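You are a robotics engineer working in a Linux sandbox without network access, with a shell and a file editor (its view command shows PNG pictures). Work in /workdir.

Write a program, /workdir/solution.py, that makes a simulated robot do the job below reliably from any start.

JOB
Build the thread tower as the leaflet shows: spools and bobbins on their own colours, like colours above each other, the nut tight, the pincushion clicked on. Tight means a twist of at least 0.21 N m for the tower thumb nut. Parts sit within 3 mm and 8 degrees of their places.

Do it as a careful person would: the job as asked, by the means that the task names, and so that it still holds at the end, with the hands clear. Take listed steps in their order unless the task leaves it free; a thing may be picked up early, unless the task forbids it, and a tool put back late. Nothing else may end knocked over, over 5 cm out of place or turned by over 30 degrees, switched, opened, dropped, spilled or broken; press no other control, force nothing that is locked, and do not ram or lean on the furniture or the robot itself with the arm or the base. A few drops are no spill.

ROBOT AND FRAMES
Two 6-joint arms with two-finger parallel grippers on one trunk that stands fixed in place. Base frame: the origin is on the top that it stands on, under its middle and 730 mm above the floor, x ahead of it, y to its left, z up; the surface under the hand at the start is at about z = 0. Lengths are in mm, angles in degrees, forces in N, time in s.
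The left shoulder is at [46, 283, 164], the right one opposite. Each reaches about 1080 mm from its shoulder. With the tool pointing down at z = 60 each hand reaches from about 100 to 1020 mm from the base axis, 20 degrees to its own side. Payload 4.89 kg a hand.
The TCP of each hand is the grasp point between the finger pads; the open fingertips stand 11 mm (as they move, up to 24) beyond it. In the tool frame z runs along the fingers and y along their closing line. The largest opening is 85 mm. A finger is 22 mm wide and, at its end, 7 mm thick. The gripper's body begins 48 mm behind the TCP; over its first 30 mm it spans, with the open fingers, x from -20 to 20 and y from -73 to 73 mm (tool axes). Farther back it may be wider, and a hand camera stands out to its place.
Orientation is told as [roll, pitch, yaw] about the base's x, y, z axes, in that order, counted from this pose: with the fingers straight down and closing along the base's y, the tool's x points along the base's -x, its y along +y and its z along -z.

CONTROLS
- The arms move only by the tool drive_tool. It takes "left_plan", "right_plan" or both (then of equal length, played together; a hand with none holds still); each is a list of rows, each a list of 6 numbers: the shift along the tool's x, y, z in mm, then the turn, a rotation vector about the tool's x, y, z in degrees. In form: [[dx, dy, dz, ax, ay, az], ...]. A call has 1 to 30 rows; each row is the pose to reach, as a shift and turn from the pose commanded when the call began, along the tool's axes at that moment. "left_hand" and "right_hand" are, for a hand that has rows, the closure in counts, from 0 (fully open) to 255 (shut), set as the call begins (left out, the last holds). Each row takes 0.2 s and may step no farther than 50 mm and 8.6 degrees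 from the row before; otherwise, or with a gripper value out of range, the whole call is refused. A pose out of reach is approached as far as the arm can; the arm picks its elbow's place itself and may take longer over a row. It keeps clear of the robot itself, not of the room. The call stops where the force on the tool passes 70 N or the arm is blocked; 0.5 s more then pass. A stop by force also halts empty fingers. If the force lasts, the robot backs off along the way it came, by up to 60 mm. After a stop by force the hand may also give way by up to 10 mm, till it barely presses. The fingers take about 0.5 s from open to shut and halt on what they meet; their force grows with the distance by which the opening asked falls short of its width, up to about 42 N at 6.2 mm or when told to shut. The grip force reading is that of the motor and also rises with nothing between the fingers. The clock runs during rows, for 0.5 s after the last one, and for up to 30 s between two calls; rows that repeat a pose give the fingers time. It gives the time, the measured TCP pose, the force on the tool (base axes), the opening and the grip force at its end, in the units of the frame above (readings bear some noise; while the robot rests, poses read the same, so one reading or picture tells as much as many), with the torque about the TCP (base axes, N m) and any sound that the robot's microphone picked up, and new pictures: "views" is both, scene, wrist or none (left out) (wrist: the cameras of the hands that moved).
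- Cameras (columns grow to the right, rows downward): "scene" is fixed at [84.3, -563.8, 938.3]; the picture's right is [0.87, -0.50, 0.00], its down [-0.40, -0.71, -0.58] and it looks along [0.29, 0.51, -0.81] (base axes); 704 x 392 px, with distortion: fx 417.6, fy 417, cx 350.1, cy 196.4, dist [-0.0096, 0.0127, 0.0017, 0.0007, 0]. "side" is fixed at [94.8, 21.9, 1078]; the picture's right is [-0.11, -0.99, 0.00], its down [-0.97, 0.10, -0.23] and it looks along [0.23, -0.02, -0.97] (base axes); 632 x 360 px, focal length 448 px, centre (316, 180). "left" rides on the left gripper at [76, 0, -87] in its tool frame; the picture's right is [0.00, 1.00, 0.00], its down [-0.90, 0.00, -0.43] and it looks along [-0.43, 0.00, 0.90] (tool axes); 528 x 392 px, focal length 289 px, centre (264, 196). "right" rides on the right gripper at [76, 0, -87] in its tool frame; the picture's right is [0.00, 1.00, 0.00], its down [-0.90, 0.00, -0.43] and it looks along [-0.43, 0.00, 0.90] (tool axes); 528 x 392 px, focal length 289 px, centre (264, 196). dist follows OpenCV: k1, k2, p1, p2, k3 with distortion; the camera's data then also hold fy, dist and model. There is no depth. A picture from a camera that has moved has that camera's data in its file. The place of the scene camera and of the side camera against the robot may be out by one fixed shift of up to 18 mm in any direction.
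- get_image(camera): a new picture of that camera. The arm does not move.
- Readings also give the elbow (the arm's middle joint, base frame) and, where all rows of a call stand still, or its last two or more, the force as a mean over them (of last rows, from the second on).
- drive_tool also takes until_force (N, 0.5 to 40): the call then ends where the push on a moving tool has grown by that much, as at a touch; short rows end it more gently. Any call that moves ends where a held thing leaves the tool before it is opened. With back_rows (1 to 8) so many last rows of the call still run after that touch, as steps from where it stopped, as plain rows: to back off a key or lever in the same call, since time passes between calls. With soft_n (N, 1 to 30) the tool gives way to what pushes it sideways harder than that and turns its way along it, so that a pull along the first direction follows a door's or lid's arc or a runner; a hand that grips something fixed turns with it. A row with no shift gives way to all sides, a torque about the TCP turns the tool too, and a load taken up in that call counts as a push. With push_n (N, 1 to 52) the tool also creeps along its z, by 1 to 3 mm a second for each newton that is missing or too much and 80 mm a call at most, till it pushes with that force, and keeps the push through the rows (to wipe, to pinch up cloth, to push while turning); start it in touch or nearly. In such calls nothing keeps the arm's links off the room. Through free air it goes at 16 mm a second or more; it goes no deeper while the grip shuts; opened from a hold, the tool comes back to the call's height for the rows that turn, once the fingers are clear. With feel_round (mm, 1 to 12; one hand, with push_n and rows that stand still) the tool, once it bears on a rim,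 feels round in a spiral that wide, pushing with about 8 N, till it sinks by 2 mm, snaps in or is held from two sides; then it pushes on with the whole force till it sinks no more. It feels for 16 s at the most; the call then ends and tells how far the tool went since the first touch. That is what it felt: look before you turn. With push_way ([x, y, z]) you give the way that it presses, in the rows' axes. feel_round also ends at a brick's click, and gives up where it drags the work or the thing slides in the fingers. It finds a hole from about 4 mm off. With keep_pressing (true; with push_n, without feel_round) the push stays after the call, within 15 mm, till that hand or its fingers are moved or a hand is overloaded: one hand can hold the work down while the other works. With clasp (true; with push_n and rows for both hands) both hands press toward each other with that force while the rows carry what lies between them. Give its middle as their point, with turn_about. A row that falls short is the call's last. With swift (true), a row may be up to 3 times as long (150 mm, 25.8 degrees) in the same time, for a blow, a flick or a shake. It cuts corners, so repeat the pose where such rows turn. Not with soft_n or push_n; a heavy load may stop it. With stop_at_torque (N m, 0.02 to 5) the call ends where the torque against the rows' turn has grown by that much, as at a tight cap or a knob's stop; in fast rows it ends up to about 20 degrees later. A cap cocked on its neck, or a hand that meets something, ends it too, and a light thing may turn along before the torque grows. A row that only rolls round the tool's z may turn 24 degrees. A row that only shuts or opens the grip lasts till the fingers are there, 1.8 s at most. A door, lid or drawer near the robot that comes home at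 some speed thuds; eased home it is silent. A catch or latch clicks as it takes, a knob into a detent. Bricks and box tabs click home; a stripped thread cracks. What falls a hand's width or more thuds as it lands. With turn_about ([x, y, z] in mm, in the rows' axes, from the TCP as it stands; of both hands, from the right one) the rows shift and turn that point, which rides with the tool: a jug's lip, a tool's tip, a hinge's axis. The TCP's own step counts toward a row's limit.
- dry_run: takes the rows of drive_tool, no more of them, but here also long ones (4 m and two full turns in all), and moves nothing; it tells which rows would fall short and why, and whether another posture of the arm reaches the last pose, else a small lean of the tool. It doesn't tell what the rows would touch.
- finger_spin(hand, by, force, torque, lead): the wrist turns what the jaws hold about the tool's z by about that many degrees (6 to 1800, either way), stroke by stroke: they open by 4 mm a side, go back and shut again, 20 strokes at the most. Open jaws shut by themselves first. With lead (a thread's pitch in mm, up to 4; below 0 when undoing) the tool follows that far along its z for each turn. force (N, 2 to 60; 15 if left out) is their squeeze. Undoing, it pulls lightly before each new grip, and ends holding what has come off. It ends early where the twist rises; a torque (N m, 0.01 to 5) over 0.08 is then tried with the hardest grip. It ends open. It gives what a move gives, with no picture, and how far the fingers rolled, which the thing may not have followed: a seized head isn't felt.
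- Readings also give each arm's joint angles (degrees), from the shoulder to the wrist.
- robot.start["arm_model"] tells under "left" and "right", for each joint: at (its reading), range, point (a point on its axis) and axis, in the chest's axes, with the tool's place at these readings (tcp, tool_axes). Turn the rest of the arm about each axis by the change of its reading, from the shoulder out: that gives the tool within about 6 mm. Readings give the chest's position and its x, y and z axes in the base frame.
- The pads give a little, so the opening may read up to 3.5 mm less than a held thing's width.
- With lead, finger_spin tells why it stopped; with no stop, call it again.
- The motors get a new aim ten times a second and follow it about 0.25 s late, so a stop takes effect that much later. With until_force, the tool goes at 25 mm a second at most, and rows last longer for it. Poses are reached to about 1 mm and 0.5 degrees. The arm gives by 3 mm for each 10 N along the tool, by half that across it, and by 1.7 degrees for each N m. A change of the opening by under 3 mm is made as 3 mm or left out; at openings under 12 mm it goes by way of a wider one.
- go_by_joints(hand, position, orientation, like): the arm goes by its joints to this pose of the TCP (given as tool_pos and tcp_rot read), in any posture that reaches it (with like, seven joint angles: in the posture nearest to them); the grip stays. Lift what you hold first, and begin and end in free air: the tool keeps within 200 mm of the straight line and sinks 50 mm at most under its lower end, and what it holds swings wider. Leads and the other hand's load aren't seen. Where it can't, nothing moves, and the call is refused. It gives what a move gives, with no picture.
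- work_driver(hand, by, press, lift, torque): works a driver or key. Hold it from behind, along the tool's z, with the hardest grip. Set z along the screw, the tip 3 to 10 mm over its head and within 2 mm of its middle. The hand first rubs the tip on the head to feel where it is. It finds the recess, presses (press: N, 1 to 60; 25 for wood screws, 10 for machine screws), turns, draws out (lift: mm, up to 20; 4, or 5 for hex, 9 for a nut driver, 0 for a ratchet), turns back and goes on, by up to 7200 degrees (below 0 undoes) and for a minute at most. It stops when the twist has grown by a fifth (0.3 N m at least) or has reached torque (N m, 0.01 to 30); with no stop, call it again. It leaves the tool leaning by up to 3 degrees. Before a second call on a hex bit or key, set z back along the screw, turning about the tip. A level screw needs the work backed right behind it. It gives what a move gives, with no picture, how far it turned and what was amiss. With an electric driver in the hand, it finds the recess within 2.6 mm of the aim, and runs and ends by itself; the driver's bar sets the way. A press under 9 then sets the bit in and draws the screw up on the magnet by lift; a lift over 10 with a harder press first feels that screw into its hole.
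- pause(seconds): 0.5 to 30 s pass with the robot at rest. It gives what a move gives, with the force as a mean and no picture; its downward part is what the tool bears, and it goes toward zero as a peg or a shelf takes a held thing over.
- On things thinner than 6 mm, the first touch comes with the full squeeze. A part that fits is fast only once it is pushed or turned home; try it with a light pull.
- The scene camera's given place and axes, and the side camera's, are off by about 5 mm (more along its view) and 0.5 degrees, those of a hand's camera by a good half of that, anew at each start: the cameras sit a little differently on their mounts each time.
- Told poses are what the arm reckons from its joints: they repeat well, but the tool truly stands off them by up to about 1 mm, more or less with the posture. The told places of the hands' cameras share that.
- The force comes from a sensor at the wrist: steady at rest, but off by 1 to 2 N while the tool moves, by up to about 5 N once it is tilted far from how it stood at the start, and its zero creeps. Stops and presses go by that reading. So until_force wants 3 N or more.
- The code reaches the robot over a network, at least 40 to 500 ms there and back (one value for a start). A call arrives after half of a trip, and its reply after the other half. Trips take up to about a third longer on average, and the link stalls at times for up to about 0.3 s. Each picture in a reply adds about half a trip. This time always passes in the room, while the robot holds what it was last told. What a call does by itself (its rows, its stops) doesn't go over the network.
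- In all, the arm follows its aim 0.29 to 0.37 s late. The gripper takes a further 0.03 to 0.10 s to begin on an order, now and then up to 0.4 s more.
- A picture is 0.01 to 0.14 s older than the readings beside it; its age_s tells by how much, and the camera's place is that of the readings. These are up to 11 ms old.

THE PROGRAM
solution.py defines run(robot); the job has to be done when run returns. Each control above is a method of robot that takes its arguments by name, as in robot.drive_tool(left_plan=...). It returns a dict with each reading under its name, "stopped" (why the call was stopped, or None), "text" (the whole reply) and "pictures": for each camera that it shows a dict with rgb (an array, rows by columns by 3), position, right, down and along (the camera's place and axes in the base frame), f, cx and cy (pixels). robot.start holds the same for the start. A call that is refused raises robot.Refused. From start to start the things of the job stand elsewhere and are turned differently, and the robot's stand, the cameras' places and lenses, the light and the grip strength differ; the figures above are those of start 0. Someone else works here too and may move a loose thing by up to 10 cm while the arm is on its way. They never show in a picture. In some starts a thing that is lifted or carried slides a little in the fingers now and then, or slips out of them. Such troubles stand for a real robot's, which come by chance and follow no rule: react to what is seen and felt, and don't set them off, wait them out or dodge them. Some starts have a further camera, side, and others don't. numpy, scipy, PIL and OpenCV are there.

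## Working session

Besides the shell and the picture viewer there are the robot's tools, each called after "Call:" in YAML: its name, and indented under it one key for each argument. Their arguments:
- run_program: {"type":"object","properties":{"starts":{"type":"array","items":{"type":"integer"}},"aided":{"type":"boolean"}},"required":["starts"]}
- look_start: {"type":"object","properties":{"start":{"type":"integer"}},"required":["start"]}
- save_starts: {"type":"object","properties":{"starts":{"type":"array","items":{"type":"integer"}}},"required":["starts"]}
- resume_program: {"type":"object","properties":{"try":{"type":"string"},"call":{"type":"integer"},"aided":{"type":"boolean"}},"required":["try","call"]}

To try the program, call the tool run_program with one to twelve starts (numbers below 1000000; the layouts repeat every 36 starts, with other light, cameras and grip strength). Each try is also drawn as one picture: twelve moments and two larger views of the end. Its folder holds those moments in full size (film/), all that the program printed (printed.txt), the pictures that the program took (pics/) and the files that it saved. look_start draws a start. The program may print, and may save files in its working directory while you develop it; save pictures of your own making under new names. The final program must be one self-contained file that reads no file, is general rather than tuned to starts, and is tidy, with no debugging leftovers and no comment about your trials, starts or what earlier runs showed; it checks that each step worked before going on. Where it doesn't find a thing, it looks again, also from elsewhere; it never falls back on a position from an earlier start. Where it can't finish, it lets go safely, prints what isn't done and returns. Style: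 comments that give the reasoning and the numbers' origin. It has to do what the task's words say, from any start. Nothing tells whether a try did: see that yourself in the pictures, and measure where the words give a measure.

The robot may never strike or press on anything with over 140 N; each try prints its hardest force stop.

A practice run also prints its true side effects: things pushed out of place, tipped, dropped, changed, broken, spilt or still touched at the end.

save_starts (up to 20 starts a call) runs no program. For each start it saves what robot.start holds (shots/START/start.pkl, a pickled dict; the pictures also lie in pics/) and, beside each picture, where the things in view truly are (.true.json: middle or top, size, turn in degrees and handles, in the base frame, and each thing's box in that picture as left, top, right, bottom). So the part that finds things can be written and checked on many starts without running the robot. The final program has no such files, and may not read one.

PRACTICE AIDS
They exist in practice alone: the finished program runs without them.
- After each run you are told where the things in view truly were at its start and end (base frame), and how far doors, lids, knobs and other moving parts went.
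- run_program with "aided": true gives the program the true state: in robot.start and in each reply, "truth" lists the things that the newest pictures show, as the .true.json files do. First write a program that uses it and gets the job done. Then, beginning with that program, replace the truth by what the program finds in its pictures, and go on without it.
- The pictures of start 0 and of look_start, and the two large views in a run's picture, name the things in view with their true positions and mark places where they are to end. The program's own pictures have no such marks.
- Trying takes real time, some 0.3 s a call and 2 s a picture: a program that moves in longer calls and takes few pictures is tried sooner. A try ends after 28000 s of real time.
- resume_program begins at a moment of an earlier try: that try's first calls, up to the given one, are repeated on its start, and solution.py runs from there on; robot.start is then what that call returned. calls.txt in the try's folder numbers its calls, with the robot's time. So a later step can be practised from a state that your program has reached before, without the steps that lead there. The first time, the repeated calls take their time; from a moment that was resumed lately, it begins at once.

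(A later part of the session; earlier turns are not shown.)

Call:
run_program:
  starts: [41,47,49,53]
  aided: true

```text
start 41: the program ran to its end; ended at 888 s after 495 calls; force stops 0; side effects: none; picture: runs/039_start41/film.png
truly, at the start (base frame, mm): thread tower base middle [310.0, 71.0, 93.0], turned -92.0 degrees; wooden spool middle [491.0, 267.0, 23.0], turned -130.0 degrees; matching bobbin middle [485.0, 329.0, 6.0], turned 172.0 degrees; wooden spool middle [320.0, 428.0, 30.0], turned -17.0 degrees; matching bobbin middle [224.0, 250.0, 13.0], turned 177.0 degrees; wooden spool middle [416.0, 426.0, 30.0], turned -151.0 degrees; matching bobbin middle [287.0, 370.0, 13.0], turned 50.0 degrees; wooden spool middle [492.0, 425.0, 23.0], turned 104.0 degrees; matching bobbin middle [296.0, 294.0, 13.0], turned -90.0 degrees; wooden spool middle [422.0, 360.0, 30.0], turned -90.0 degrees; matching bobbin middle [260.0, 418.0, 13.0], turned -33.0 degrees; wooden spool middle [358.0, 294.0, 30.0], turned -90.0 degrees; matching bobbin middle [289.0, 260.0, 13.0], turned -95.0 degrees; long column middle [415.0, 232.0, 39.0], turned -90.0 degrees; short column middle [370.0, 226.0, 21.0], turned -77.0 degrees; bobbin tier middle [412.0, -282.0, 20.0], turned -90.0 degrees
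truly, at the end (base frame, mm): thread tower base middle [310.0, 71.0, 93.0], turned -92.0 degrees; wooden spool middle [248.0, 37.0, 45.0], turned -126.0 degrees; matching bobbin middle [267.0, 45.0, 100.0], turned 65.0 degrees; wooden spool middle [307.0, 1.0, 45.0], turned -3.0 degrees; matching bobbin middle [310.0, 20.0, 100.0], turned 129.0 degrees; wooden spool middle [369.0, 34.0, 45.0], turned -151.0 degrees; matching bobbin middle [353.0, 45.0, 100.0], turned 43.0 degrees; wooden spool middle [371.0, 104.0, 45.0], turned 105.0 degrees; matching bobbin middle [353.0, 96.0, 100.0], turned -91.0 degrees; wooden spool middle [311.0, 141.0, 45.0], turned -90.0 degrees; matching bobbin middle [309.0, 120.0, 100.0], turned 23.0 degrees; wooden spool middle [250.0, 107.0, 45.0], turned -90.0 degrees; matching bobbin middle [267.0, 95.0, 100.0], turned 177.0 degrees; long column middle [309.0, 71.0, 54.0], turned -158.0 degrees; short column middle [310.0, 71.0, 126.0], turned -88.0 degrees; bobbin tier middle [310.0, 70.0, 99.0], turned -89.0 degrees
Trouble: the red spool slipped out of the fingers.  It may have slid down its peg.
Trouble: the long column slipped out of the fingers.  It may have slid down its peg.
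Trouble: the bobbin tier slipped out of the fingers.  It may have slid down its peg.
Trouble: the orange bobbin slipped out of the fingers.  It may have slid down its peg.
Trouble: the short column slipped out of the fingers.  It may have slid down its peg.
Trouble: the thimble tier slipped out of the fingers.  It may have slid down its peg.
Trouble: the thumb nut slipped out of the fingers.  It may have slid down its peg.
Trouble: the thimble slipped out of the fingers.  It may have slid down its peg.
Trouble: the pincushion slipped out of the fingers.  It may have slid down its peg.
Trouble: the pincushion doesn't sit in its place.
The thread tower is built.

start 47: the program ran to its end; ended at 916 s after 510 calls; force stops 0; side effects: none; picture: runs/039_start47/film.png
truly, at the start (base frame, mm): thread tower base middle [298.0, 16.0, 93.0], turned 81.0 degrees; wooden spool middle [358.0, 390.0, 30.0], turned -90.0 degrees; matching bobbin middle [174.0, 324.0, 13.0], turned -90.0 degrees; wooden spool middle [303.0, 376.0, 30.0], turned 157.0 degrees; matching bobbin middle [293.0, 240.0, 13.0], turned 149.0 degrees; wooden spool middle [358.0, 258.0, 30.0], turned -90.0 degrees; matching bobbin middle [174.0, 390.0, 13.0], turned -90.0 degrees; wooden spool middle [294.0, 324.0, 30.0], turned -90.0 degrees; matching bobbin middle [423.0, 296.0, 6.0], turned -9.0 degrees; wooden spool middle [346.0, 310.0, 30.0], turned 57.0 degrees; matching bobbin middle [413.0, 239.0, 6.0], turned -2.0 degrees; wooden spool middle [225.0, 272.0, 30.0], turned -152.0 degrees; matching bobbin middle [432.0, 376.0, 6.0], turned -113.0 degrees; long column middle [362.0, 184.0, 39.0], turned -114.0 degrees; short column middle [278.0, 196.0, 21.0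], turned -90.0 degrees; bobbin tier middle [362.0, -332.0, 20.0], turned -90.0 degrees
truly, at the end (base frame, mm): thread tower base middle [298.0, 16.0, 93.0], turned 81.0 degrees; wooden spool middle [363.0, 41.0, 45.0], turned -90.0 degrees; matching bobbin middle [345.0, 33.0, 100.0], turned -89.0 degrees; wooden spool middle [309.0, 85.0, 45.0], turned 158.0 degrees; matching bobbin middle [306.0, 65.0, 100.0], turned 149.0 degrees; wooden spool middle [243.0, 59.0, 45.0], turned -92.0 degrees; matching bobbin middle [260.0, 48.0, 100.0], turned -11.0 degrees; wooden spool middle [233.0, -9.0, 45.0], turned -90.0 degrees; matching bobbin middle [251.0, 0.0, 100.0], turned -122.0 degrees; wooden spool middle [287.0, -53.0, 45.0], turned 54.0 degrees; matching bobbin middle [288.0, -33.0, 100.0], turned -62.0 degrees; wooden spool middle [351.0, -28.0, 45.0], turned -152.0 degrees; matching bobbin middle [335.0, -16.0, 100.0], turned -113.0 degrees; long column middle [298.0, 16.0, 54.0], turned -124.0 degrees; short column middle [298.0, 16.0, 126.0], turned -85.0 degrees; bobbin tier middle [297.0, 16.0, 99.0], turned 79.0 degrees
Trouble: the yellow spool slipped out of the fingers.  It may have slid down its peg.
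Trouble: the long column slipped out of the fingers.  It may have slid down its peg.
Trouble: the bobbin tier slipped out of the fingers.  It may have slid down its peg.
Trouble: the blue bobbin slipped out of the fingers.  It may have slid down its peg.
Trouble: the short column slipped out of the fingers.  It may have slid down its peg.
Trouble: the thimble tier slipped out of the fingers.  It may have slid down its peg.
Trouble: the thumb nut slipped out of the fingers.  It may have slid down its peg.
Trouble: the thimble slipped out of the fingers.  It may have slid down its peg.
Trouble: the pincushion slipped out of the fingers.  It may have slid down its peg.
Trouble: the pincushion doesn't sit in its place.
The thread tower is built.

start 49: the program ran to its end; ended at 1003 s after 524 calls; force stops 0; side effects: none; picture: runs/039_start49/film.png
truly, at the start (base frame, mm): thread tower base middle [336.0, -42.0, 93.0], turned 5.0 degrees; wooden spool middle [416.0, 296.0, 30.0], turned 167.0 degrees; matching bobbin middle [332.0, 270.0, 13.0], turned 4.0 degrees; wooden spool middle [310.0, 322.0, 30.0], turned 26.0 degrees; matching bobbin middle [296.0, 260.0, 13.0], turned -90.0 degrees; wooden spool middle [422.0, 194.0, 30.0], turned -90.0 degrees; matching bobbin middle [483.0, 258.0, 6.0], turned 121.0 degrees; wooden spool middle [378.0, 248.0, 30.0], turned 2.0 degrees; matching bobbin middle [296.0, 194.0, 13.0], turned -90.0 degrees; wooden spool middle [250.0, 322.0, 30.0], turned 130.0 degrees; matching bobbin middle [355.0, 205.0, 13.0], turned 145.0 degrees; wooden spool middle [489.0, 159.0, 23.0], turned 94.0 degrees; matching bobbin middle [343.0, 165.0, 13.0], turned 21.0 degrees; long column middle [415.0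, 132.0, 39.0], turned -90.0 degrees; short column middle [310.0, 124.0, 21.0], turned 81.0 degrees; bobbin tier middle [412.0, -382.0, 20.0], turned -90.0 degrees
truly, at the end (base frame, mm): thread tower base middle [336.0, -42.0, 93.0], turned 4.0 degrees; wooden spool middle [376.0, -100.0, 45.0], turned 167.0 degrees; matching bobbin middle [364.0, -83.0, 100.0], turned 5.0 degrees; wooden spool middle [407.0, -36.0, 45.0], turned 24.0 degrees; matching bobbin middle [386.0, -39.0, 100.0], turned -85.0 degrees; wooden spool middle [366.0, 21.0, 45.0], turned -98.0 degrees; matching bobbin middle [358.0, 3.0, 100.0], turned 145.0 degrees; wooden spool middle [297.0, 16.0, 45.0], turned 1.0 degrees; matching bobbin middle [309.0, -1.0, 100.0], turned -117.0 degrees; wooden spool middle [267.0, -47.0, 45.0], turned 56.0 degrees; matching bobbin middle [287.0, -45.0, 100.0], turned 146.0 degrees; wooden spool middle [307.0, -105.0, 45.0], turned 90.0 degrees; matching bobbin middle [314.0, -87.0, 100.0], turned 28.0 degrees; long column middle [336.0, -42.0, 54.0], turned -82.0 degrees; short column middle [336.0, -42.0, 126.0], turned 97.0 degrees; bobbin tier middle [336.0, -42.0, 99.0], turned 4.0 degrees
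Trouble: the purple spool slipped out of the fingers.  It may have slid down its peg.
Trouble: the long column slipped out of the fingers.  It may have slid down its peg.
Trouble: the bobbin tier slipped out of the fingers.  It may have slid down its peg.
Trouble: the purple bobbin slipped out of the fingers.  It may have slid down its peg.
Trouble: the short column slipped out of the fingers.  It may have slid down its peg.
Trouble: the thimble tier slipped out of the fingers.  It may have slid down its peg.
Trouble: the thimble tier doesn't sit in its place.
Trouble: the thumb nut slipped out of the fingers.  It may have slid down its peg.
Trouble: the thimble slipped out of the fingers.  It may have slid down its peg.
Trouble: the pincushion slipped out of the fingers.  It may have slid down its peg.
Trouble: the pincushion doesn't sit in its place.
The thread tower is built.

start 53: the program ran to its end; ended at 1048 s after 556 calls; force stops 0; side effects: none; picture: runs/039_start53/film.png
truly, at the start (base frame, mm): thread tower base middle [304.0, 27.0, 93.0], turned -89.0 degrees; wooden spool middle [333.0, 307.0, 30.0], turned -92.0 degrees; matching bobbin middle [224.0, 250.0, 13.0], turned -176.0 degrees; wooden spool middle [491.0, 212.0, 23.0], turned 147.0 degrees; matching bobbin middle [230.0, 202.0, 13.0], turned -168.0 degrees; wooden spool middle [372.0, 245.0, 30.0], turned -175.0 degrees; matching bobbin middle [286.0, 282.0, 13.0], turned 12.0 degrees; wooden spool middle [303.0, 234.0, 30.0], turned 139.0 degrees; matching bobbin middle [401.0, 332.0, 13.0], turned 21.0 degrees; wooden spool middle [490.0, 370.0, 23.0], turned -39.0 degrees; matching bobbin middle [364.0, 376.0, 13.0], turned -148.0 degrees; wooden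 spool middle [492.0, 301.0, 23.0], turned -168.0 degrees; matching bobbin middle [309.0, 356.0, 13.0], turned 51.0 degrees; long column middle [415.0, 182.0, 39.0], turned -90.0 degrees; short column middle [314.0, 175.0, 21.0], turned -120.0 degrees; bobbin tier middle [412.0, -332.0, 20.0], turned -90.0 degrees
truly, at the end (base frame, mm): thread tower base middle [304.0, 26.0, 93.0], turned -89.0 degrees; wooden spool middle [244.0, -10.0, 45.0], turned -96.0 degrees; matching bobbin middle [261.0, 1.0, 100.0], turned 67.0 degrees; wooden spool middle [305.0, -43.0, 45.0], turned 136.0 degrees; matching bobbin middle [306.0, -23.0, 100.0], turned -177.0 degrees; wooden spool middle [365.0, -7.0, 45.0], turned -177.0 degrees; matching bobbin middle [348.0, 3.0, 100.0], turned 10.0 degrees; wooden spool middle [363.0, 62.0, 45.0], turned 139.0 degrees; matching bobbin middle [346.0, 53.0, 100.0], turned 21.0 degrees; wooden spool middle [302.0, 96.0, 45.0], turned -59.0 degrees; matching bobbin middle [303.0, 76.0, 100.0], turned -157.0 degrees; wooden spool middle [243.0, 60.0, 45.0], turned -168.0 degrees; matching bobbin middle [261.0, 50.0, 100.0], turned 50.0 degrees; long column middle [304.0, 26.0, 54.0], turned -93.0 degrees; short column middle [304.0, 26.0, 126.0], turned -131.0 degrees; bobbin tier middle [304.0, 27.0, 99.0], turned -88.0 degrees
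Trouble: the orange spool slipped out of the fingers.  It may have slid down its peg.
Trouble: the long column slipped out of the fingers.  It may have slid down its peg.
Trouble: the bobbin tier slipped out of the fingers.
Trouble: the bobbin tier slipped out of the fingers.  It may have slid down its peg.
Trouble: the orange bobbin slipped out of the fingers.  It may have slid down its peg.
Trouble: the short column slipped out of the fingers.  It may have slid down its peg.
Trouble: the thimble tier slipped out of the fingers.
Trouble: the thimble tier slipped out of the fingers.  It may have slid down its peg.
Trouble: the thumb nut slipped out of the fingers.  It may have slid down its peg.
Trouble: the thimble slipped out of the fingers.  It may have slid down its peg.
Trouble: the pincushion slipped out of the fingers.  It may have slid down its peg.
Trouble: the pincushion doesn't sit in its place.
The thread tower is built.
```

```bash
cd /workdir && wc -l src/*.py && cat dev/build.sh && grep -n "LOW_LEANS" src/*.py && ls
```

```text
  626 src/p1.py
  307 src/p2.py
  844 src/p3.py
 1777 total
#!/bin/bash
cd /workdir
if [ "$1" = final ]; then cat src/p1.py src/p2.py src/p3.py | grep -v '# dev$' > solution.py
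else cat src/p1.py src/p2.py src/p3.py $1 dev/tail.py > solution.py; fi
python3 -c "import ast;ast.parse(open('solution.py').read())"; wc -l solution.py
src/p3.py:357:LOW_LEANS = np.arange(-45.0, 76, 5)  # near the ground: from where the camera would touch it to where the wrist would
src/p3.py:487:        resting_costs = [self.rests(part, spots, lean)[1].min(initial=1e6) for lean in LOW_LEANS]
src/p3.py:491:                                np.meshgrid(LOW_LEANS, np.arange(-15, 16, 3), (0, 3.5, 7), indexing="ij"))
src/p3.py:515:                totals = costs + extra + np.interp(leans + turn, LOW_LEANS, resting_costs, np.inf, np.inf)
src/p3.py:516:                for lean in LOW_LEANS:
dev
pics
runs
shots
solution.py
src
start0
tmp
```

```bash
cd /workdir && cat src/p1.py
```

```text
"""Build the thread tower with two arms, guided by the two hand cameras.

Lengths are in mm, angles in degrees, forces in N.  The sizes of the parts
were measured on close pictures and with the jaws.
"""
from dataclasses import dataclass, replace

import cv2
import numpy as np
from scipy.spatial.transform import Rotation


# ---------------------------------------------------------------- the parts

@dataclass(frozen=True, eq=False)
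class Kind:
    """The shape of a part.  Heights count from its foot."""
    name: str
    count: int
    body: tuple              # stacked cylinders (radius, top) that enclose it
    rims: tuple = ()         # (radius, height, arc seen from above, arc seen from below): edges round its axis
    flanks: tuple = ()       # (radius, height, radius, height): straight sides
    dome: tuple = None       # (radius, height, half thickness) of a flattened ball
    spots: tuple = None      # (how many, distance from the axis) of a ring of pegs
    peg: "Kind" = None       # the shape of each of them, with its colour disc
    width: float = 0.0       # what the jaws read when they hold it
    tip: float = 0.0         # height at which the fingertips take it
    band: tuple = None       # heights between which it is widest, unless it is so from end to end
    falls: tuple = ()        # tilts at which it can come to rest after a fall
    two_ended: bool = False  # the same either way up

    @property
    def radius(self):
        return max(radius for radius, _ in self.body)

    @property
    def height(self):
        return self.body[-1][1]

    def underside(self, tilt):
        """How far its lowest point lies below its middle at a tilt."""
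        cos, sin = np.cos(np.radians(tilt)), np.sin(np.radians(tilt))
        rings = [(self.body[0][0], 0, 0), self.dome or (0, 0, 0)] + [(*rim[:2], 0) for rim in self.rims]
        return max(np.hypot(radius * sin, bulge * cos) + (self.height / 2 - z) * cos for radius, z, bulge in rings)


# Arcs of a rim, counted from the side that faces the camera.
ALL, FAR, NEAR, NONE = (0, 360), (80, 280), (-60, 60), (0, 0)


def tube_ends(radius, bore, height, arc=ALL):
    return (radius, height, arc, NEAR), (bore, height, ALL, NONE), (radius, 0, NEAR, arc), (bore, 0, NONE, ALL)


SPOOL_PEG = Kind("spool peg", 6, ((3, 55),), rims=((20, 22, ALL, NONE),))
BOBBIN_PEG = Kind("bobbin peg", 6, ((2.4, 23),), rims=((13, 8, ALL, NONE),))
THIMBLE_PEG = Kind("thimble peg", 2, ((4.5, 19),), rims=((4.1, 19, ALL, NONE), (4.5, 6, NEAR, NONE)),
                   flanks=((4.5, 7.5, 4.5, 17.5),))
BASE = Kind("base", 1, ((100, 22), (7, 154), (4, 186)), spots=(6, 70), peg=SPOOL_PEG)
SPOOL = Kind("spool", 6, ((16, 46),), width=31.3, tip=24, falls=(90,), two_ended=True,
             rims=tube_ends(15.7, 3.75, 46) + ((15, 3, NEAR, NONE), (15, 43, NONE, NEAR)),
             flanks=((15, 5, 15, 41),))
BOBBIN = Kind("bobbin", 6, ((10.3, 11.7),), width=20.2, tip=2, falls=(90,), two_ended=True,
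              rims=tube_ends(10.25, 3.05, 11.7, FAR), flanks=((9.8, 2, 9.8, 9.7),))
LONG = Kind("long column", 1, ((14, 64),), width=26.6, tip=44, falls=(90,), two_ended=True,
            rims=tube_ends(13.8, 7.35, 64),
            flanks=((13.9, 4, 13, 18), (11.6, 28, 11.6, 36), (13, 46, 13.9, 60)))
SHORT = Kind("short column", 1, ((14, 28),), width=27.2, tip=10, falls=(90,), two_ended=True,
             rims=tube_ends(13.8, 7.35, 28), flanks=((14, 3, 14, 25),))
TIER = Kind("bobbin tier", 1, ((66, 8), (17, 26)), width=33.6, tip=10.5,
            rims=((16, 26, FAR, NONE),), spots=(6, 50), peg=BOBBIN_PEG)
TOP = Kind("thimble tier", 1, ((52, 6), (15, 19)), width=29.5, tip=9,
           rims=((52, 6, FAR, NONE), (52, 0, NEAR, NONE), (14.4, 18, ALL, NONE), (6.5, 18, ALL, NONE)),
           spots=(2, 39), peg=THIMBLE_PEG)
NUT = Kind("thumb nut", 1, ((8.5, 4), (14.8, 14)), width=29.0, tip=3, band=(4, 14), falls=(90, 180),
           rims=((14.8, 14, ALL, NEAR), (4, 14, ALL, NONE), (14.8, 4, NEAR, ALL),
                 (8.5, 0, NONE, ALL), (4, 0, NONE, ALL)),
           flanks=((14.8, 5, 14.8, 13),))
THIMBLE = Kind("thimble", 2, ((9.4, 22),), width=17.0, tip=3, band=(0, 3), falls=(97, 180),
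               rims=((5.1, 21.7, ALL, NEAR), (9.2, 0.3, NEAR, NEAR), (7.6, 0, NONE, ALL)),
               flanks=((8.3, 4, 7.2, 17),))
CUSHION = Kind("pincushion", 1, ((15.2, 13), (26, 47)), width=50.0, tip=15, band=(27, 31), falls=(70, 180),
               rims=((15.2, 0, NEAR, ALL), (4.5, 0, NONE, ALL), (15.2, 14, NEAR, NEAR)),
               flanks=((15.2, 1, 15.2, 12),), dome=(25.4, 29, 18))
LOOSE_KINDS = (TIER, TOP, SPOOL, LONG, SHORT, NUT, BOBBIN, CUSHION, THIMBLE)

# The colours counter-clockwise round the base and the tier, with their hues when a tray shows as grey.
COLOURS = ("orange", "yellow", "green", "blue", "purple", "red")
HUES = np.array([18, 47, 120, 222, 270, 358])
LEVELS = (0.0, 7.0)  # a part stands on the table or on a tray's floor
RIM_TOP = 14.0       # of a tray


# ----------------------------------------------------------------- geometry

UP = np.array([0.0, 0.0, 1.0])
inverse, norm = np.linalg.inv, np.linalg.norm


def frame(place=(0, 0, 0), yaw=0.0, lean=0.0):
    """One or many 4 x 4 frames, turned about z by yaw and then about their own y by lean."""
    cos, sin = (function(np.radians(lean))[..., None] for function in (np.cos, np.sin))
    result = np.tile(np.eye(4), np.shape(place)[:-1] + (1, 1))
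    result[..., :3, 0] = cos * heading(yaw) - sin * UP
    result[..., :3, 1] = heading(yaw + 90)
    result[..., :3, 2] = sin * heading(yaw) + cos * UP
    result[..., :3, 3] = place
    return result


def shifted(shift, turn=(0, 0, 0)):
    """A 4 x 4 pose from a shift and a rotation vector."""
    pose = np.eye(4)
    pose[:3, :3] = cv2.Rodrigues(np.radians(np.asarray(turn, float)))[0]
    pose[:3, 3] = shift
    return pose


def apply(pose, points):
    """Points carried by one frame, or by each of many."""
    shift = pose[..., None, :3, 3] if np.ndim(points) > 1 else pose[..., :3, 3]
    return np.asarray(points, float) @ np.swapaxes(pose[..., :3, :3], -1, -2) + shift


def heading(angle):
    angle = np.radians(angle)
    return np.stack([np.cos(angle), np.sin(angle), np.zeros_like(angle)], -1)


def azimuth(vector):
    return np.degrees(np.arctan2(vector[..., 1], vector[..., 0]))


def wrapped(angle, period=360):
    return (angle + period / 2) % period - period / 2


def rim_edge(radius, height, arc=ALL):
    """Points, about 2 mm apart, and tangents of a circle's arc."""
    count = int(np.clip(radius * np.radians(arc[1] - arc[0]) / 2, 16 * (arc[1] - arc[0]) / 360, 28))
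    angles = np.interp(np.arange(count) + 0.5, [0, count], arc)
    return np.stack([radius * heading(angles) + height * UP, heading(angles + 90)])


def with_dome(edges, radius, height, bulge, eye):
    """Add a dome's outline to the edges that it doesn't hide.  Stretched to a unit ball, it shows a circle."""
    scale = np.array([radius, radius, bulge])
    sight, points = (eye - height * UP) / scale, (edges[0] - height * UP) / scale
    far = norm(sight)
    circle = rim_edge(radius, 0) / radius @ frame(lean=90 - azimuth(sight[::2]))[:3, :3].T * np.sqrt(1 - far ** -2)
    circle[0] += sight / far ** 2 + height * UP / scale
    ways = (sight - points) / norm(sight - points, axis=1, keepdims=True)
    passes = norm(points - np.minimum((points * ways).sum(1, keepdims=True), 0) * ways, axis=1)
    return np.concatenate([edges[:, passes > 0.99], circle * scale], 1)


def flank_edges(low_radius, low, high_radius, high, eye):
    """Points and tangents of the two lines along which the eye grazes a cone."""
    at_eye = low_radius + (high_radius - low_radius) * (eye[2] - low) / (high - low)
    angle = np.degrees(np.arccos(np.clip(at_eye / (norm(eye[:2]) + 1e-6), -1, 1)))
    lines = []
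    for way in heading(np.array([angle, -angle])):
        start, end = way * low_radius + [0, 0, low], way * high_radius + [0, 0, high]
        points = np.linspace(start, end, int(np.clip((high - low) / 2.5, 3, 10)))
        lines.append(np.stack([points, np.broadcast_to(end - start, points.shape)]))
    return np.concatenate(lines, 1)


def outline(kind, eye):
    """The edges of a part as [points, tangents], seen from eye; all in the part's frame."""
    ahead = np.array([norm(eye[:2]), 0, eye[2]])
    end_on = ahead[0] < 0.25 * abs(ahead[2])  # its flanks then shrink to nothing
    edges = [np.zeros((2, 0, 3))] + [flank_edges(*flank, ahead) for flank in kind.flanks if not end_on]
    for radius, height, *arcs in kind.rims:
        edge_on = radius * abs(eye[2] - height) < 1.5 * norm(eye)  # its two sides then merge into one line
        edges.append(rim_edge(radius, height, min(arcs, key=np.ptp) if edge_on else arcs[int(eye[2] < height)]))
    edges = np.concatenate(edges, 1)
    if kind.dome:
        edges = with_dome(edges, *kind.dome, ahead)
    edges = [edges @ frame(yaw=azimuth(eye))[:3, :3].T]
    if kind.spots:
        count, distance = kind.spots
        for spot in distance * heading(np.arange(0, 360, 360 / count)):
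            edges.append(outline(kind.peg, eye - spot))
            edges[-1][0] += spot
    return np.concatenate(edges, 1)


def hidden(points, eye, cylinders):
    """Which points lie behind one of the upright cylinders (x, y, radius, bottom, top)."""
    sight = eye - points
    behind = np.zeros(len(points), bool)
    for x, y, radius, bottom, top in cylinders:
        enter, leave = np.sort(np.clip((np.array([[bottom], [top]]) - points[:, 2]) / sight[:, 2], 0, 1), 0)
        offset = [x, y] - points[:, :2]
        nearest = np.clip((offset * sight[:, :2]).sum(1) / (sight[:, :2] ** 2).sum(1), enter, leave)
        behind |= (leave > enter + 0.01) & (norm(offset - nearest[:, None] * sight[:, :2], axis=1) < radius + 1)
    return behind


def fingertip(opening):
    """How far the fingertips stand beyond the TCP: they swing on links 57.5 mm long."""
    return np.sqrt(57.5 ** 2 - (opening / 2 - 5.7) ** 2) - 33


def finger_sections(opening):
    """Corners of cross-sections of both fingers in the tool frame: [finger, section, corner]."""
    pad, tip = opening / 2, fingertip(opening)
    sections = ((tip, 11, pad, pad + 7), (tip - 15, 11, pad, pad + 8), (tip - 30, 11, pad, pad + 13),
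                (tip - 40, 14, pad, pad + 25), (tip - 50, 19.5, pad - 2, pad + 31), (-62, 19.5, 8, 73))
    return np.array([[[(x, side * y, z) for x in (-half, half) for y in (inner, outer)]
                      for z, half, inner, outer in sections] for side in (-1, 1)])


# ----------------------------------------------------------------- pictures

class View:
    """One picture of a hand camera, ready for matching outlines."""

    def __init__(self, picture, arm):
        self.arm, self.tool = arm, arm.told_tool
        axes = np.array([picture["right"], picture["down"], picture["along"]], float).T
        self.told = shifted(picture["position"], Rotation.from_matrix(axes).as_rotvec(degrees=True))
        self.focus = picture["f"]
        self.centre = np.array([picture["cx"], picture["cy"]]) - 0.5  # counted from a pixel's middle
        self.rgb = cv2.GaussianBlur(np.asarray(picture["rgb"], np.float32), (0, 0), 0.7)

        # Where the scene shows: not at the border and not behind the fingers.
        self.free = np.zeros(self.rgb.shape[:2], np.uint8)
        self.free[3:-3, 3:-3] = 1
        for finger in self.pixels(apply(inverse(self.told @ arm.mount) @ self.tool, finger_sections(arm.opening))):
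            for lower, upper in zip(finger, finger[1:]):
                cv2.fillConvexPoly(self.free, cv2.convexHull(np.vstack([lower, upper]).round().astype(np.int32)), 0)

        # The direction of each edge as a doubled angle, so that dark-to-light and light-to-dark agree.
        # Slopes well over the grain (1.5 grey levels a pixel) all count alike, whatever the light.
        slope = cv2.Sobel(self.rgb, -1, 1, 0, scale=1 / 8) + 1j * cv2.Sobel(self.rgb, -1, 0, 1, scale=1 / 8)
        doubled = (slope ** 2).mean(2)
        self.field = (doubled / (np.abs(doubled) + 1.5 ** 2) * self.free).astype(np.complex64)

    @property
    def pose(self):
        return shifted(self.arm.offset) @ self.told @ self.arm.mount

    @property
    def eye(self):
        return self.pose[:3, 3]

    def pixels(self, seen):
        """Pixels of points given in the camera's frame."""
        return self.centre + self.focus * seen[..., :2] / np.maximum(seen[..., 2:], 1)

    def cells(self, column, row):
        height, width = self.free.shape
        return (np.clip(row + 0.5, 0, height - 1).astype(np.int32) * width
                + np.clip(column + 0.5, 0, width - 1).astype(np.int32))

    def shows(self, points, cylinders=()):
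        pixels = self.pixels(apply(inverse(self.pose), points))
        return (self.free.take(self.cells(*pixels.T)) > 0) & ~hidden(points, self.eye, cylinders)

    def colours(self, points, cylinders=()):
        pixels = self.pixels(apply(inverse(self.pose), points[self.shows(points, cylinders)]))
        return self.rgb.reshape(-1, 3)[self.cells(*pixels.T)] * self.arm.balance

    def agreement(self, poses, edges):
        """For many poses at once: how much of the outline runs along edges, and how much is in view."""
        to_camera = (inverse(self.pose)[:3] @ poses).astype(np.float32)
        points = np.c_[edges[0], np.ones(edges.shape[1])].T.astype(np.float32)
        tangents = edges[1].T.astype(np.float32)
        x, y, z = (to_camera[:, axis] @ points for axis in range(3))
        dx, dy, dz = (to_camera[:, axis, :3] @ tangents for axis in range(3))
        x, y = x / np.maximum(z, 1), y / np.maximum(z, 1)
        dx, dy = dx - x * dz, dy - y * dz
        cells = self.cells(x * self.focus + float(self.centre[0]), y * self.focus + float(self.centre[1]))
        field = self.field.take(cells)
        along = (field.real * (dy * dy - dx * dx) - field.imag * 2 * dx * dy) / (dx * dx + dy * dy + 1e-9)
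        return along.mean(1), self.free.take(cells).mean(1)

    def nearest_edges(self, pixels, normals, reach):
        """Distance along each normal to the best edge within reach, and how clear that edge is (0 to 1)."""
        steps = np.arange(-reach - 0.75, reach + 0.76, 0.25)
        profile = 0
        for aside in (-0.8, 0, 0.8):
            spots = (pixels + aside * normals[:, ::-1] * [-1, 1])[:, None] + steps[:, None] * normals[:, None]
            profile = profile + cv2.remap(self.rgb, spots.astype(np.float32), None, cv2.INTER_CUBIC,
                                          borderMode=cv2.BORDER_REPLICATE) / 3
        slope, steps = norm(profile[:, 4:] - profile[:, :-4], axis=2), steps[3:-3]
        before, middle, after = slope[:, :-2], slope[:, 1:-1], slope[:, 2:]
        merit = np.sqrt(middle) * (middle >= before) * (middle > after) * np.exp(-0.5 * (steps / reach) ** 2)
        best = np.arange(len(pixels)), merit.argmax(1)
        bend = np.minimum(before[best] - 2 * middle[best] + after[best], -1e-6)
< truncated lines 293-325 >
...((project(numbers + 0.01 * unit) - pixels) * normals).sum(1) / 0.01
                           for unit in np.eye(len(numbers))], 1)
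        step = np.zeros(len(numbers))
        for scale in span / np.array([1, 2, 3, 4, 4]):
            # An edge is good to half a pixel; one far from what the others say hardly counts.
            weight = clarity / (1 + ((distance - slopes @ step) / scale) ** 2) ** 2 / 0.5 ** 2
            step = np.linalg.solve(slopes.T @ (slopes * weight[:, None]) + np.diag(spread ** -2),
                                   slopes.T @ (weight * distance) - numbers / spread ** 2)
        numbers += step
    # Clutter offers a near edge to many points, but only the real thing has them all run the right way.
    met = clarity * np.exp(-0.5 * ((distance - slopes @ step) / 0.8) ** 2)
    along = np.hstack([views[index].across(*piece) for index, *piece
                       in zip(used, np.split(project(numbers), ends), np.split(normals, ends))])
    return numbers, float(np.mean(met + along) / 2)


@dataclass(eq=False)
class Part:
    kind: Kind
    pose: np.ndarray      # frame at the middle of its foot; x points to the orange disc or to a peg
    colour: int = None
    quality: float = 0.0  # how well its outline matched
    shown: float = 0.0    # how many whole views of it that rests on

    @property
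    def place(self):
        return self.pose[:3, 3]

    @property
    def middle(self):
        return apply(self.pose, self.kind.height / 2 * UP)

    @property
    def yaw(self):
        return azimuth(self.pose[:3, 0])

    @property
    def tilt(self):
        return np.degrees(np.arctan2(norm(self.pose[:2, 2]), self.pose[2, 2]))

    @property
    def upright(self):
        return self.tilt < 8

    @property
    def bottom(self):
        return self.middle[2] - self.kind.underside(self.tilt)

    @property
    def top(self):
        return self.middle[2] + self.kind.underside(180 - self.tilt)

    @property
    def name(self):
        return self.kind.name if self.colour is None else f"{COLOURS[self.colour]} {self.kind.name}"

    def spot(self, index, height):
        count, distance = self.kind.spots
        return apply(self.pose, distance * heading(360 / count * index) + height * UP)

    def cylinders(self):
        """Upright cylinders (x, y, radius, bottom, top) that enclose the part and its pegs."""
        if self.tilt > 20:
            radius = np.hypot(self.kind.radius, self.kind.height / 6)
            thirds = apply(self.pose, np.outer([1, 3, 5], self.kind.height / 6 * UP))
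            return [(x, y, radius, self.bottom, self.top) for x, y, _ in thirds]
        x, y, z = self.place
        tops = [top for _, top in self.kind.body]
        result = [(x, y, radius, z + bottom, z + top) for (radius, top), bottom in zip(self.kind.body, [0] + tops)]
        if self.kind.spots:
            radius, top = self.kind.peg.body[0]
            result += [(*self.spot(index, 0)[:2], radius, z + tops[0], z + top) for index in range(self.kind.spots[0])]
        return result


def cylinders_of(parts, but=None):
    return [cylinder for part in parts if part is not but for cylinder in part.cylinders()]


def visible_outline(group, view, others):
    """What the view can show of some parts' outlines, in the first part's frame, and its share of the whole."""
    pieces, whole = [], 0
    for part in group:
        edges = outline(part.kind, apply(inverse(part.pose), view.eye))
        whole += edges.shape[1]
        points, tangents = edges[:, view.shows(apply(part.pose, edges[0]), cylinders_of(others, part))]
        to_first = inverse(group[0].pose) @ part.pose
        pieces.append(np.stack([apply(to_first, points), tangents @ to_first[:3, :3].T]))
    edges = np.concatenate(pieces, 1)
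    return edges, edges.shape[1] / whole


def measure(part, views, others=(), riders=(), axes=None, spread=(5, 5, 0, 0, 0, 5), reach=4.0):
    """The part as the views show it, starting from where it is believed to be.

    It may shift along and turn about the given axes (else the robot's, through its middle) by about spread.
    Riders move with it and lend their outlines; others may hide some of it.
    """
    outlines, shares = zip(*(visible_outline([part, *riders], view, others) for view in views))
    axes = frame(part.middle) if axes is None else axes
    cameras, inner = [inverse(view.pose) @ axes for view in views], inverse(axes) @ part.pose
    spread = np.array(spread, float)
    if not part.kind.spots and abs(part.tilt - 90) > 70:
        spread[5] = 0  # a round part on its end shows no turn
    freedoms = np.eye(6)[spread > 0]

    def moved(numbers):
        return shifted(*(numbers @ freedoms).reshape(2, 3)) @ inner

    numbers, quality = fit_outlines(views, outlines, lambda numbers: cameras @ moved(numbers), spread[spread > 0], reach)
    return Part(part.kind, axes @ moved(numbers), part.colour, quality, sum(shares))


def measure_turn(tier, views, others=(), **options):
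    """A tier, anywhere in its 8 degrees of play.  Its rims match at any turn, so its pegs and discs alone decide."""
    pegs = replace(tier.kind, rims=())
    tries = [measure(Part(tier.kind, tier.pose @ frame(yaw=turn)), views, others, **options)
             for turn in range(-12, 13, 3)]
    return max(tries, key=lambda seen: score([
        view.agreement(seen.pose[None], outline(pegs, apply(inverse(seen.pose), view.eye))) for view in views]))


def score(agreements):
    """One figure from several views' agreements with an outline.  Little seen, little score."""
    total, shown = np.sum(agreements, 0)
    return (total / (shown + 0.5)).astype(np.float32)


def round_agreement(kind, view, places, axis):
    """A view's agreement with a round part at many places.  Its outline depends only on the slant of the sight."""
    sight = view.eye - places
    across = np.cross(axis, sight) + 1e-6
    far = norm(across, axis=1)
    poses = frame(places)
    poses[:, :3, 1], poses[:, :3, 2] = across / far[:, None], axis
    poses[:, :3, 0] = np.cross(poses[:, :3, 1], axis)
    slants = 8 * np.round(np.degrees(np.arctan2(far, sight @ axis)) / 8)
    result = np.zeros((2, len(places)))
    for slant in np.unique(slants):
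        alike = slants == slant
        eye = norm(sight[alike], axis=1).mean() * frame(lean=slant)[:3, 2]
        result[:, alike] = view.agreement(poses[alike], outline(kind, eye))
    return result


def square(centre, half):
    return centre[:2] - half, centre[:2] + half


def grid(area, pitch, height):
    """Points at one height that cover an area (low corner, high corner)."""
    xs, ys = (np.arange(low, high + pitch, pitch) for low, high in zip(*area))
    return np.stack(np.broadcast_arrays(xs[:, None], ys, height), -1).astype(float)


def crowds(kind, tilt, middles, others):
    """Whether a part with its middle there would take up the room of one of the others."""
    half = kind.radius if abs(tilt - 90) > 70 else min(kind.radius, kind.height / 2)
    heights, crowded = middles[..., 2], np.zeros(middles.shape[:-1], bool)
    for x, y, radius, bottom, top in cylinders_of(others):
        beside = np.hypot(middles[..., 0] - x, middles[..., 1] - y) > max(half, radius) + 0.3 * min(half, radius)
        crowded |= ~beside & (heights > bottom - 3) & (heights - kind.underside(tilt) < top - 3)
    return crowded


def peaks(kind, views, area, level, tilt, count, others):
    """The poses in an area's free places where a round part, resting at a tilt, agrees best with all views.

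    The level that it rests on is a height, or a function that gives the height at each place.
    """
    points = grid(area, np.clip(kind.radius / 6, 1.5, 2.5), kind.underside(tilt))
    points[..., 2] += level(points) if callable(level) else level
    middles = points.reshape(-1, 3)
    yaws = np.arange(0.0, (180 if kind.two_ended else 360) if tilt % 180 else 1, 12)
    axes = frame(np.zeros((len(yaws), 3)), yaws, tilt)[:, :3, 2]
    scores = np.array([score([round_agreement(kind, view, middles - kind.height / 2 * axis, axis) for view in views])
                       for axis in axes])
    turns, scores = scores.argmax(0), scores.max(0)
    scores[scores < cv2.dilate(scores.reshape(points.shape[:2]), np.ones((7, 7))).ravel()] = 0
    scores[crowds(kind, tilt, middles, others)] = 0
    best = np.argsort(-scores)[:min(count, (scores > 0.15).sum())]
    return frame(middles[best] - kind.height / 2 * axes[turns[best]], yaws[turns[best]], tilt)


def candidates(kind, views, area, others=(), levels=LEVELS, tilts=(0,), count=None):
    """Likely parts of a kind in an area, the best first."""
    poses = []
    for level in levels:
        if not kind.spots:
            poses += [pose for tilt in tilts
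                      for pose in peaks(kind, views, area, level, tilt, count or kind.count + 3, others)]
            continue
        # Find one colour disc, or else the rims, and then try every turn about that place.
        rims, distance = (kind.rims, 0) if kind is TOP else (kind.peg.rims, kind.spots[1])
        seed, wider = Kind("seed", 1, (rims[0][:2],), rims), (area[0] - distance, area[1] + distance)
        seeds = peaks(seed, views, wider, level, 0, 2 * kind.peg.count, others)[:, :3, 3]
        if len(seeds):
            yaws = np.tile(np.arange(0.0, 360, 2), len(seeds))
            tries = frame(np.repeat(seeds, 180, 0) - distance * heading(yaws), yaws)
            poses.append(tries[score([view.agreement(tries, outline(kind, 300 * UP)) for view in views]).argmax()])
    return sorted((measure(Part(kind, pose), views, others) for pose in poses), key=lambda part: -part.quality)


def hue_of(colours):
    """Hue and saturation of some pixels.  Glare washes colours out, so the purest half decides."""
    if len(colours) < 4:
        return 0.0, 0.0
    hue, saturation, _ = cv2.cvtColor(np.float32(colours[None] / 255), cv2.COLOR_RGB2HSV)[0].T
    hue = hue[saturation >= np.median(saturation)]
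    return float(hue[np.abs(wrapped(hue[:, None] - hue)).sum(1).argmin()]), float(np.median(saturation))


def tint(part, views, others=()):
    """Hue and saturation of a part's side, if it is a spool or lies there, and else of its upper end."""
    kind, colours = part.kind, [np.zeros((0, 3), np.float32)]
    for view in views:
        eye = apply(inverse(part.pose), view.eye)
        if kind is not SPOOL and abs(part.tilt - 90) > 45:
            points = 0.6 * kind.radius * heading(np.arange(0, 360, 20)) + (kind.height - 1) * (eye[2] > 0) * UP
        elif norm(eye[:2]) > 0.25 * eye[2]:
            points = np.vstack([0.9 * kind.radius * heading(azimuth(eye) + np.arange(-40, 41, 16)) + z * UP
                                for z in kind.height * np.array([0.26, 0.43, 0.6])])
        else:
            continue  # from straight above only the spool's wood shows
        colours.append(view.colours(apply(part.pose, points), cylinders_of(others, part)))
    return hue_of(np.vstack(colours))


def turn_to_orange(part, views, others=()):
    """Turn the frame of the base or the tier by sixths, so that its x points to the orange disc."""
    radius, height, *_ = part.kind.peg.rims[0]
    ring = 0.87 * radius * heading(np.arange(0, 360, 15))
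    hues, purity = np.transpose([
        hue_of(np.vstack([view.colours(part.spot(index, height) + ring, cylinders_of(others, part)) for view in views]))
        for index in range(6)])
    misfits = [np.abs(wrapped(hues - np.roll(HUES, turn))) @ purity for turn in range(6)]
    part.pose = part.pose @ frame(yaw=60.0 * np.argmin(misfits))


def contrast(part, views):
    """How much the colour of a small part differs from nearly all that surrounds it, as a log ratio."""
    found = [0.0]
    for view in views:
        ring = heading(np.arange(0, 360, 20)) @ view.pose[:3, :3].T
        inner, outer = (view.colours(part.middle + points) for points in (np.vstack([1.5 * ring, 4 * ring]), 16 * ring))
        if len(inner) > 20 and len(outer) > 9:
            found.append(np.percentile(norm(np.log((inner.mean(0) + 10) / (outer + 10)), axis=1), 15))
    return np.median(found[1:] or found)


def conviction(part, views, others):
    """How far the evidence for a measured part exceeds what clutter gives: over 0, it is really there.

    Real parts match by 0.75 and more, clutter by under 0.6.  The mirroring thimble matches less well, but
    nothing else of its shape is without colour.  A small fallen part shows few edges, but stands out as a patch.
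    """
    evidence = part.quality - 0.65 if part.shown > 1.2 else -1.0
    if part.kind is THIMBLE:
        saturation = tint(part, views, others)[1]
        evidence += (0.26 if part.upright else 0.14) - saturation * (0.5 if saturation < 0.5 else 1)
    if part.kind in (BOBBIN, THIMBLE, NUT) and not part.upright:
        evidence += 0.8 * min(contrast(part, views), 0.5) - 0.05
    return evidence


def find_tray(views, area):
    """The corners and the colour of a tray's floor: a patch of one colour, 200 to 330 on a side.  Or None."""
    points = grid(area, 2.0, LEVELS[1])
    places = points.reshape(-1, 3)
    cells = np.hstack([np.flatnonzero(view.shows(places)) for view in views])
    colours = np.vstack([view.colours(places) for view in views])
    ratios = np.diff(np.log(colours + 5))  # the same in light and shade
    for sample in places.mean(0) + np.outer([-40, -110, 30], heading(0)):
        alike = norm(ratios - np.median(ratios[norm(places[cells] - sample, axis=1) < 90], 0), axis=1) < 0.14
        votes = np.bincount(cells, alike - 0.49, len(places)).reshape(points.shape[:2])
        patches = cv2.morphologyEx((votes > 0).astype(np.uint8), cv2.MORPH_OPEN, np.ones((5, 5)))
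        for box in map(cv2.minAreaRect, cv2.findContours(patches, cv2.RETR_EXTERNAL, cv2.CHAIN_APPROX_SIMPLE)[0]):
            if all(200 < 2.0 * side < 330 for side in box[1]):
                return points[0, 0, :2] + 2.0 * cv2.boxPoints(box)[:, ::-1], np.median(colours[alike], 0)
    return None


def calibrate(arm, views, base):
    """Find how the camera really sits on the hand: so that all views agree on the base's six discs.

    The mount is told to about 3 mm (more along the view) and 0.3 degrees; each posture
    adds a few tenths of a mm of its own.  Returns the base as this arm sees it.
    """
    outlines = [visible_outline([base], view, ())[0] for view in views]
    cameras = np.array([view.pose for view in views])

    def moved(numbers, posture=0):
        return frame(base.place + [*numbers[6:8], 0] + posture, base.yaw + numbers[8])

    def to_cameras(numbers):
        return inverse(cameras @ shifted(numbers[:3], numbers[3:6])) @ moved(numbers, numbers[9:].reshape(-1, 3))

    spread = [3, 3, 5, 0.3, 0.3, 0.3, 10, 10, 5] + [0.25] * 3 * len(views)
    numbers, quality = fit_outlines(views, outlines, to_cameras, spread, 9.0)
    if quality > 0.7:
        arm.mount = arm.mount @ shifted(numbers[:3], numbers[3:6])
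    return Part(BASE, moved(numbers), quality=quality)
```

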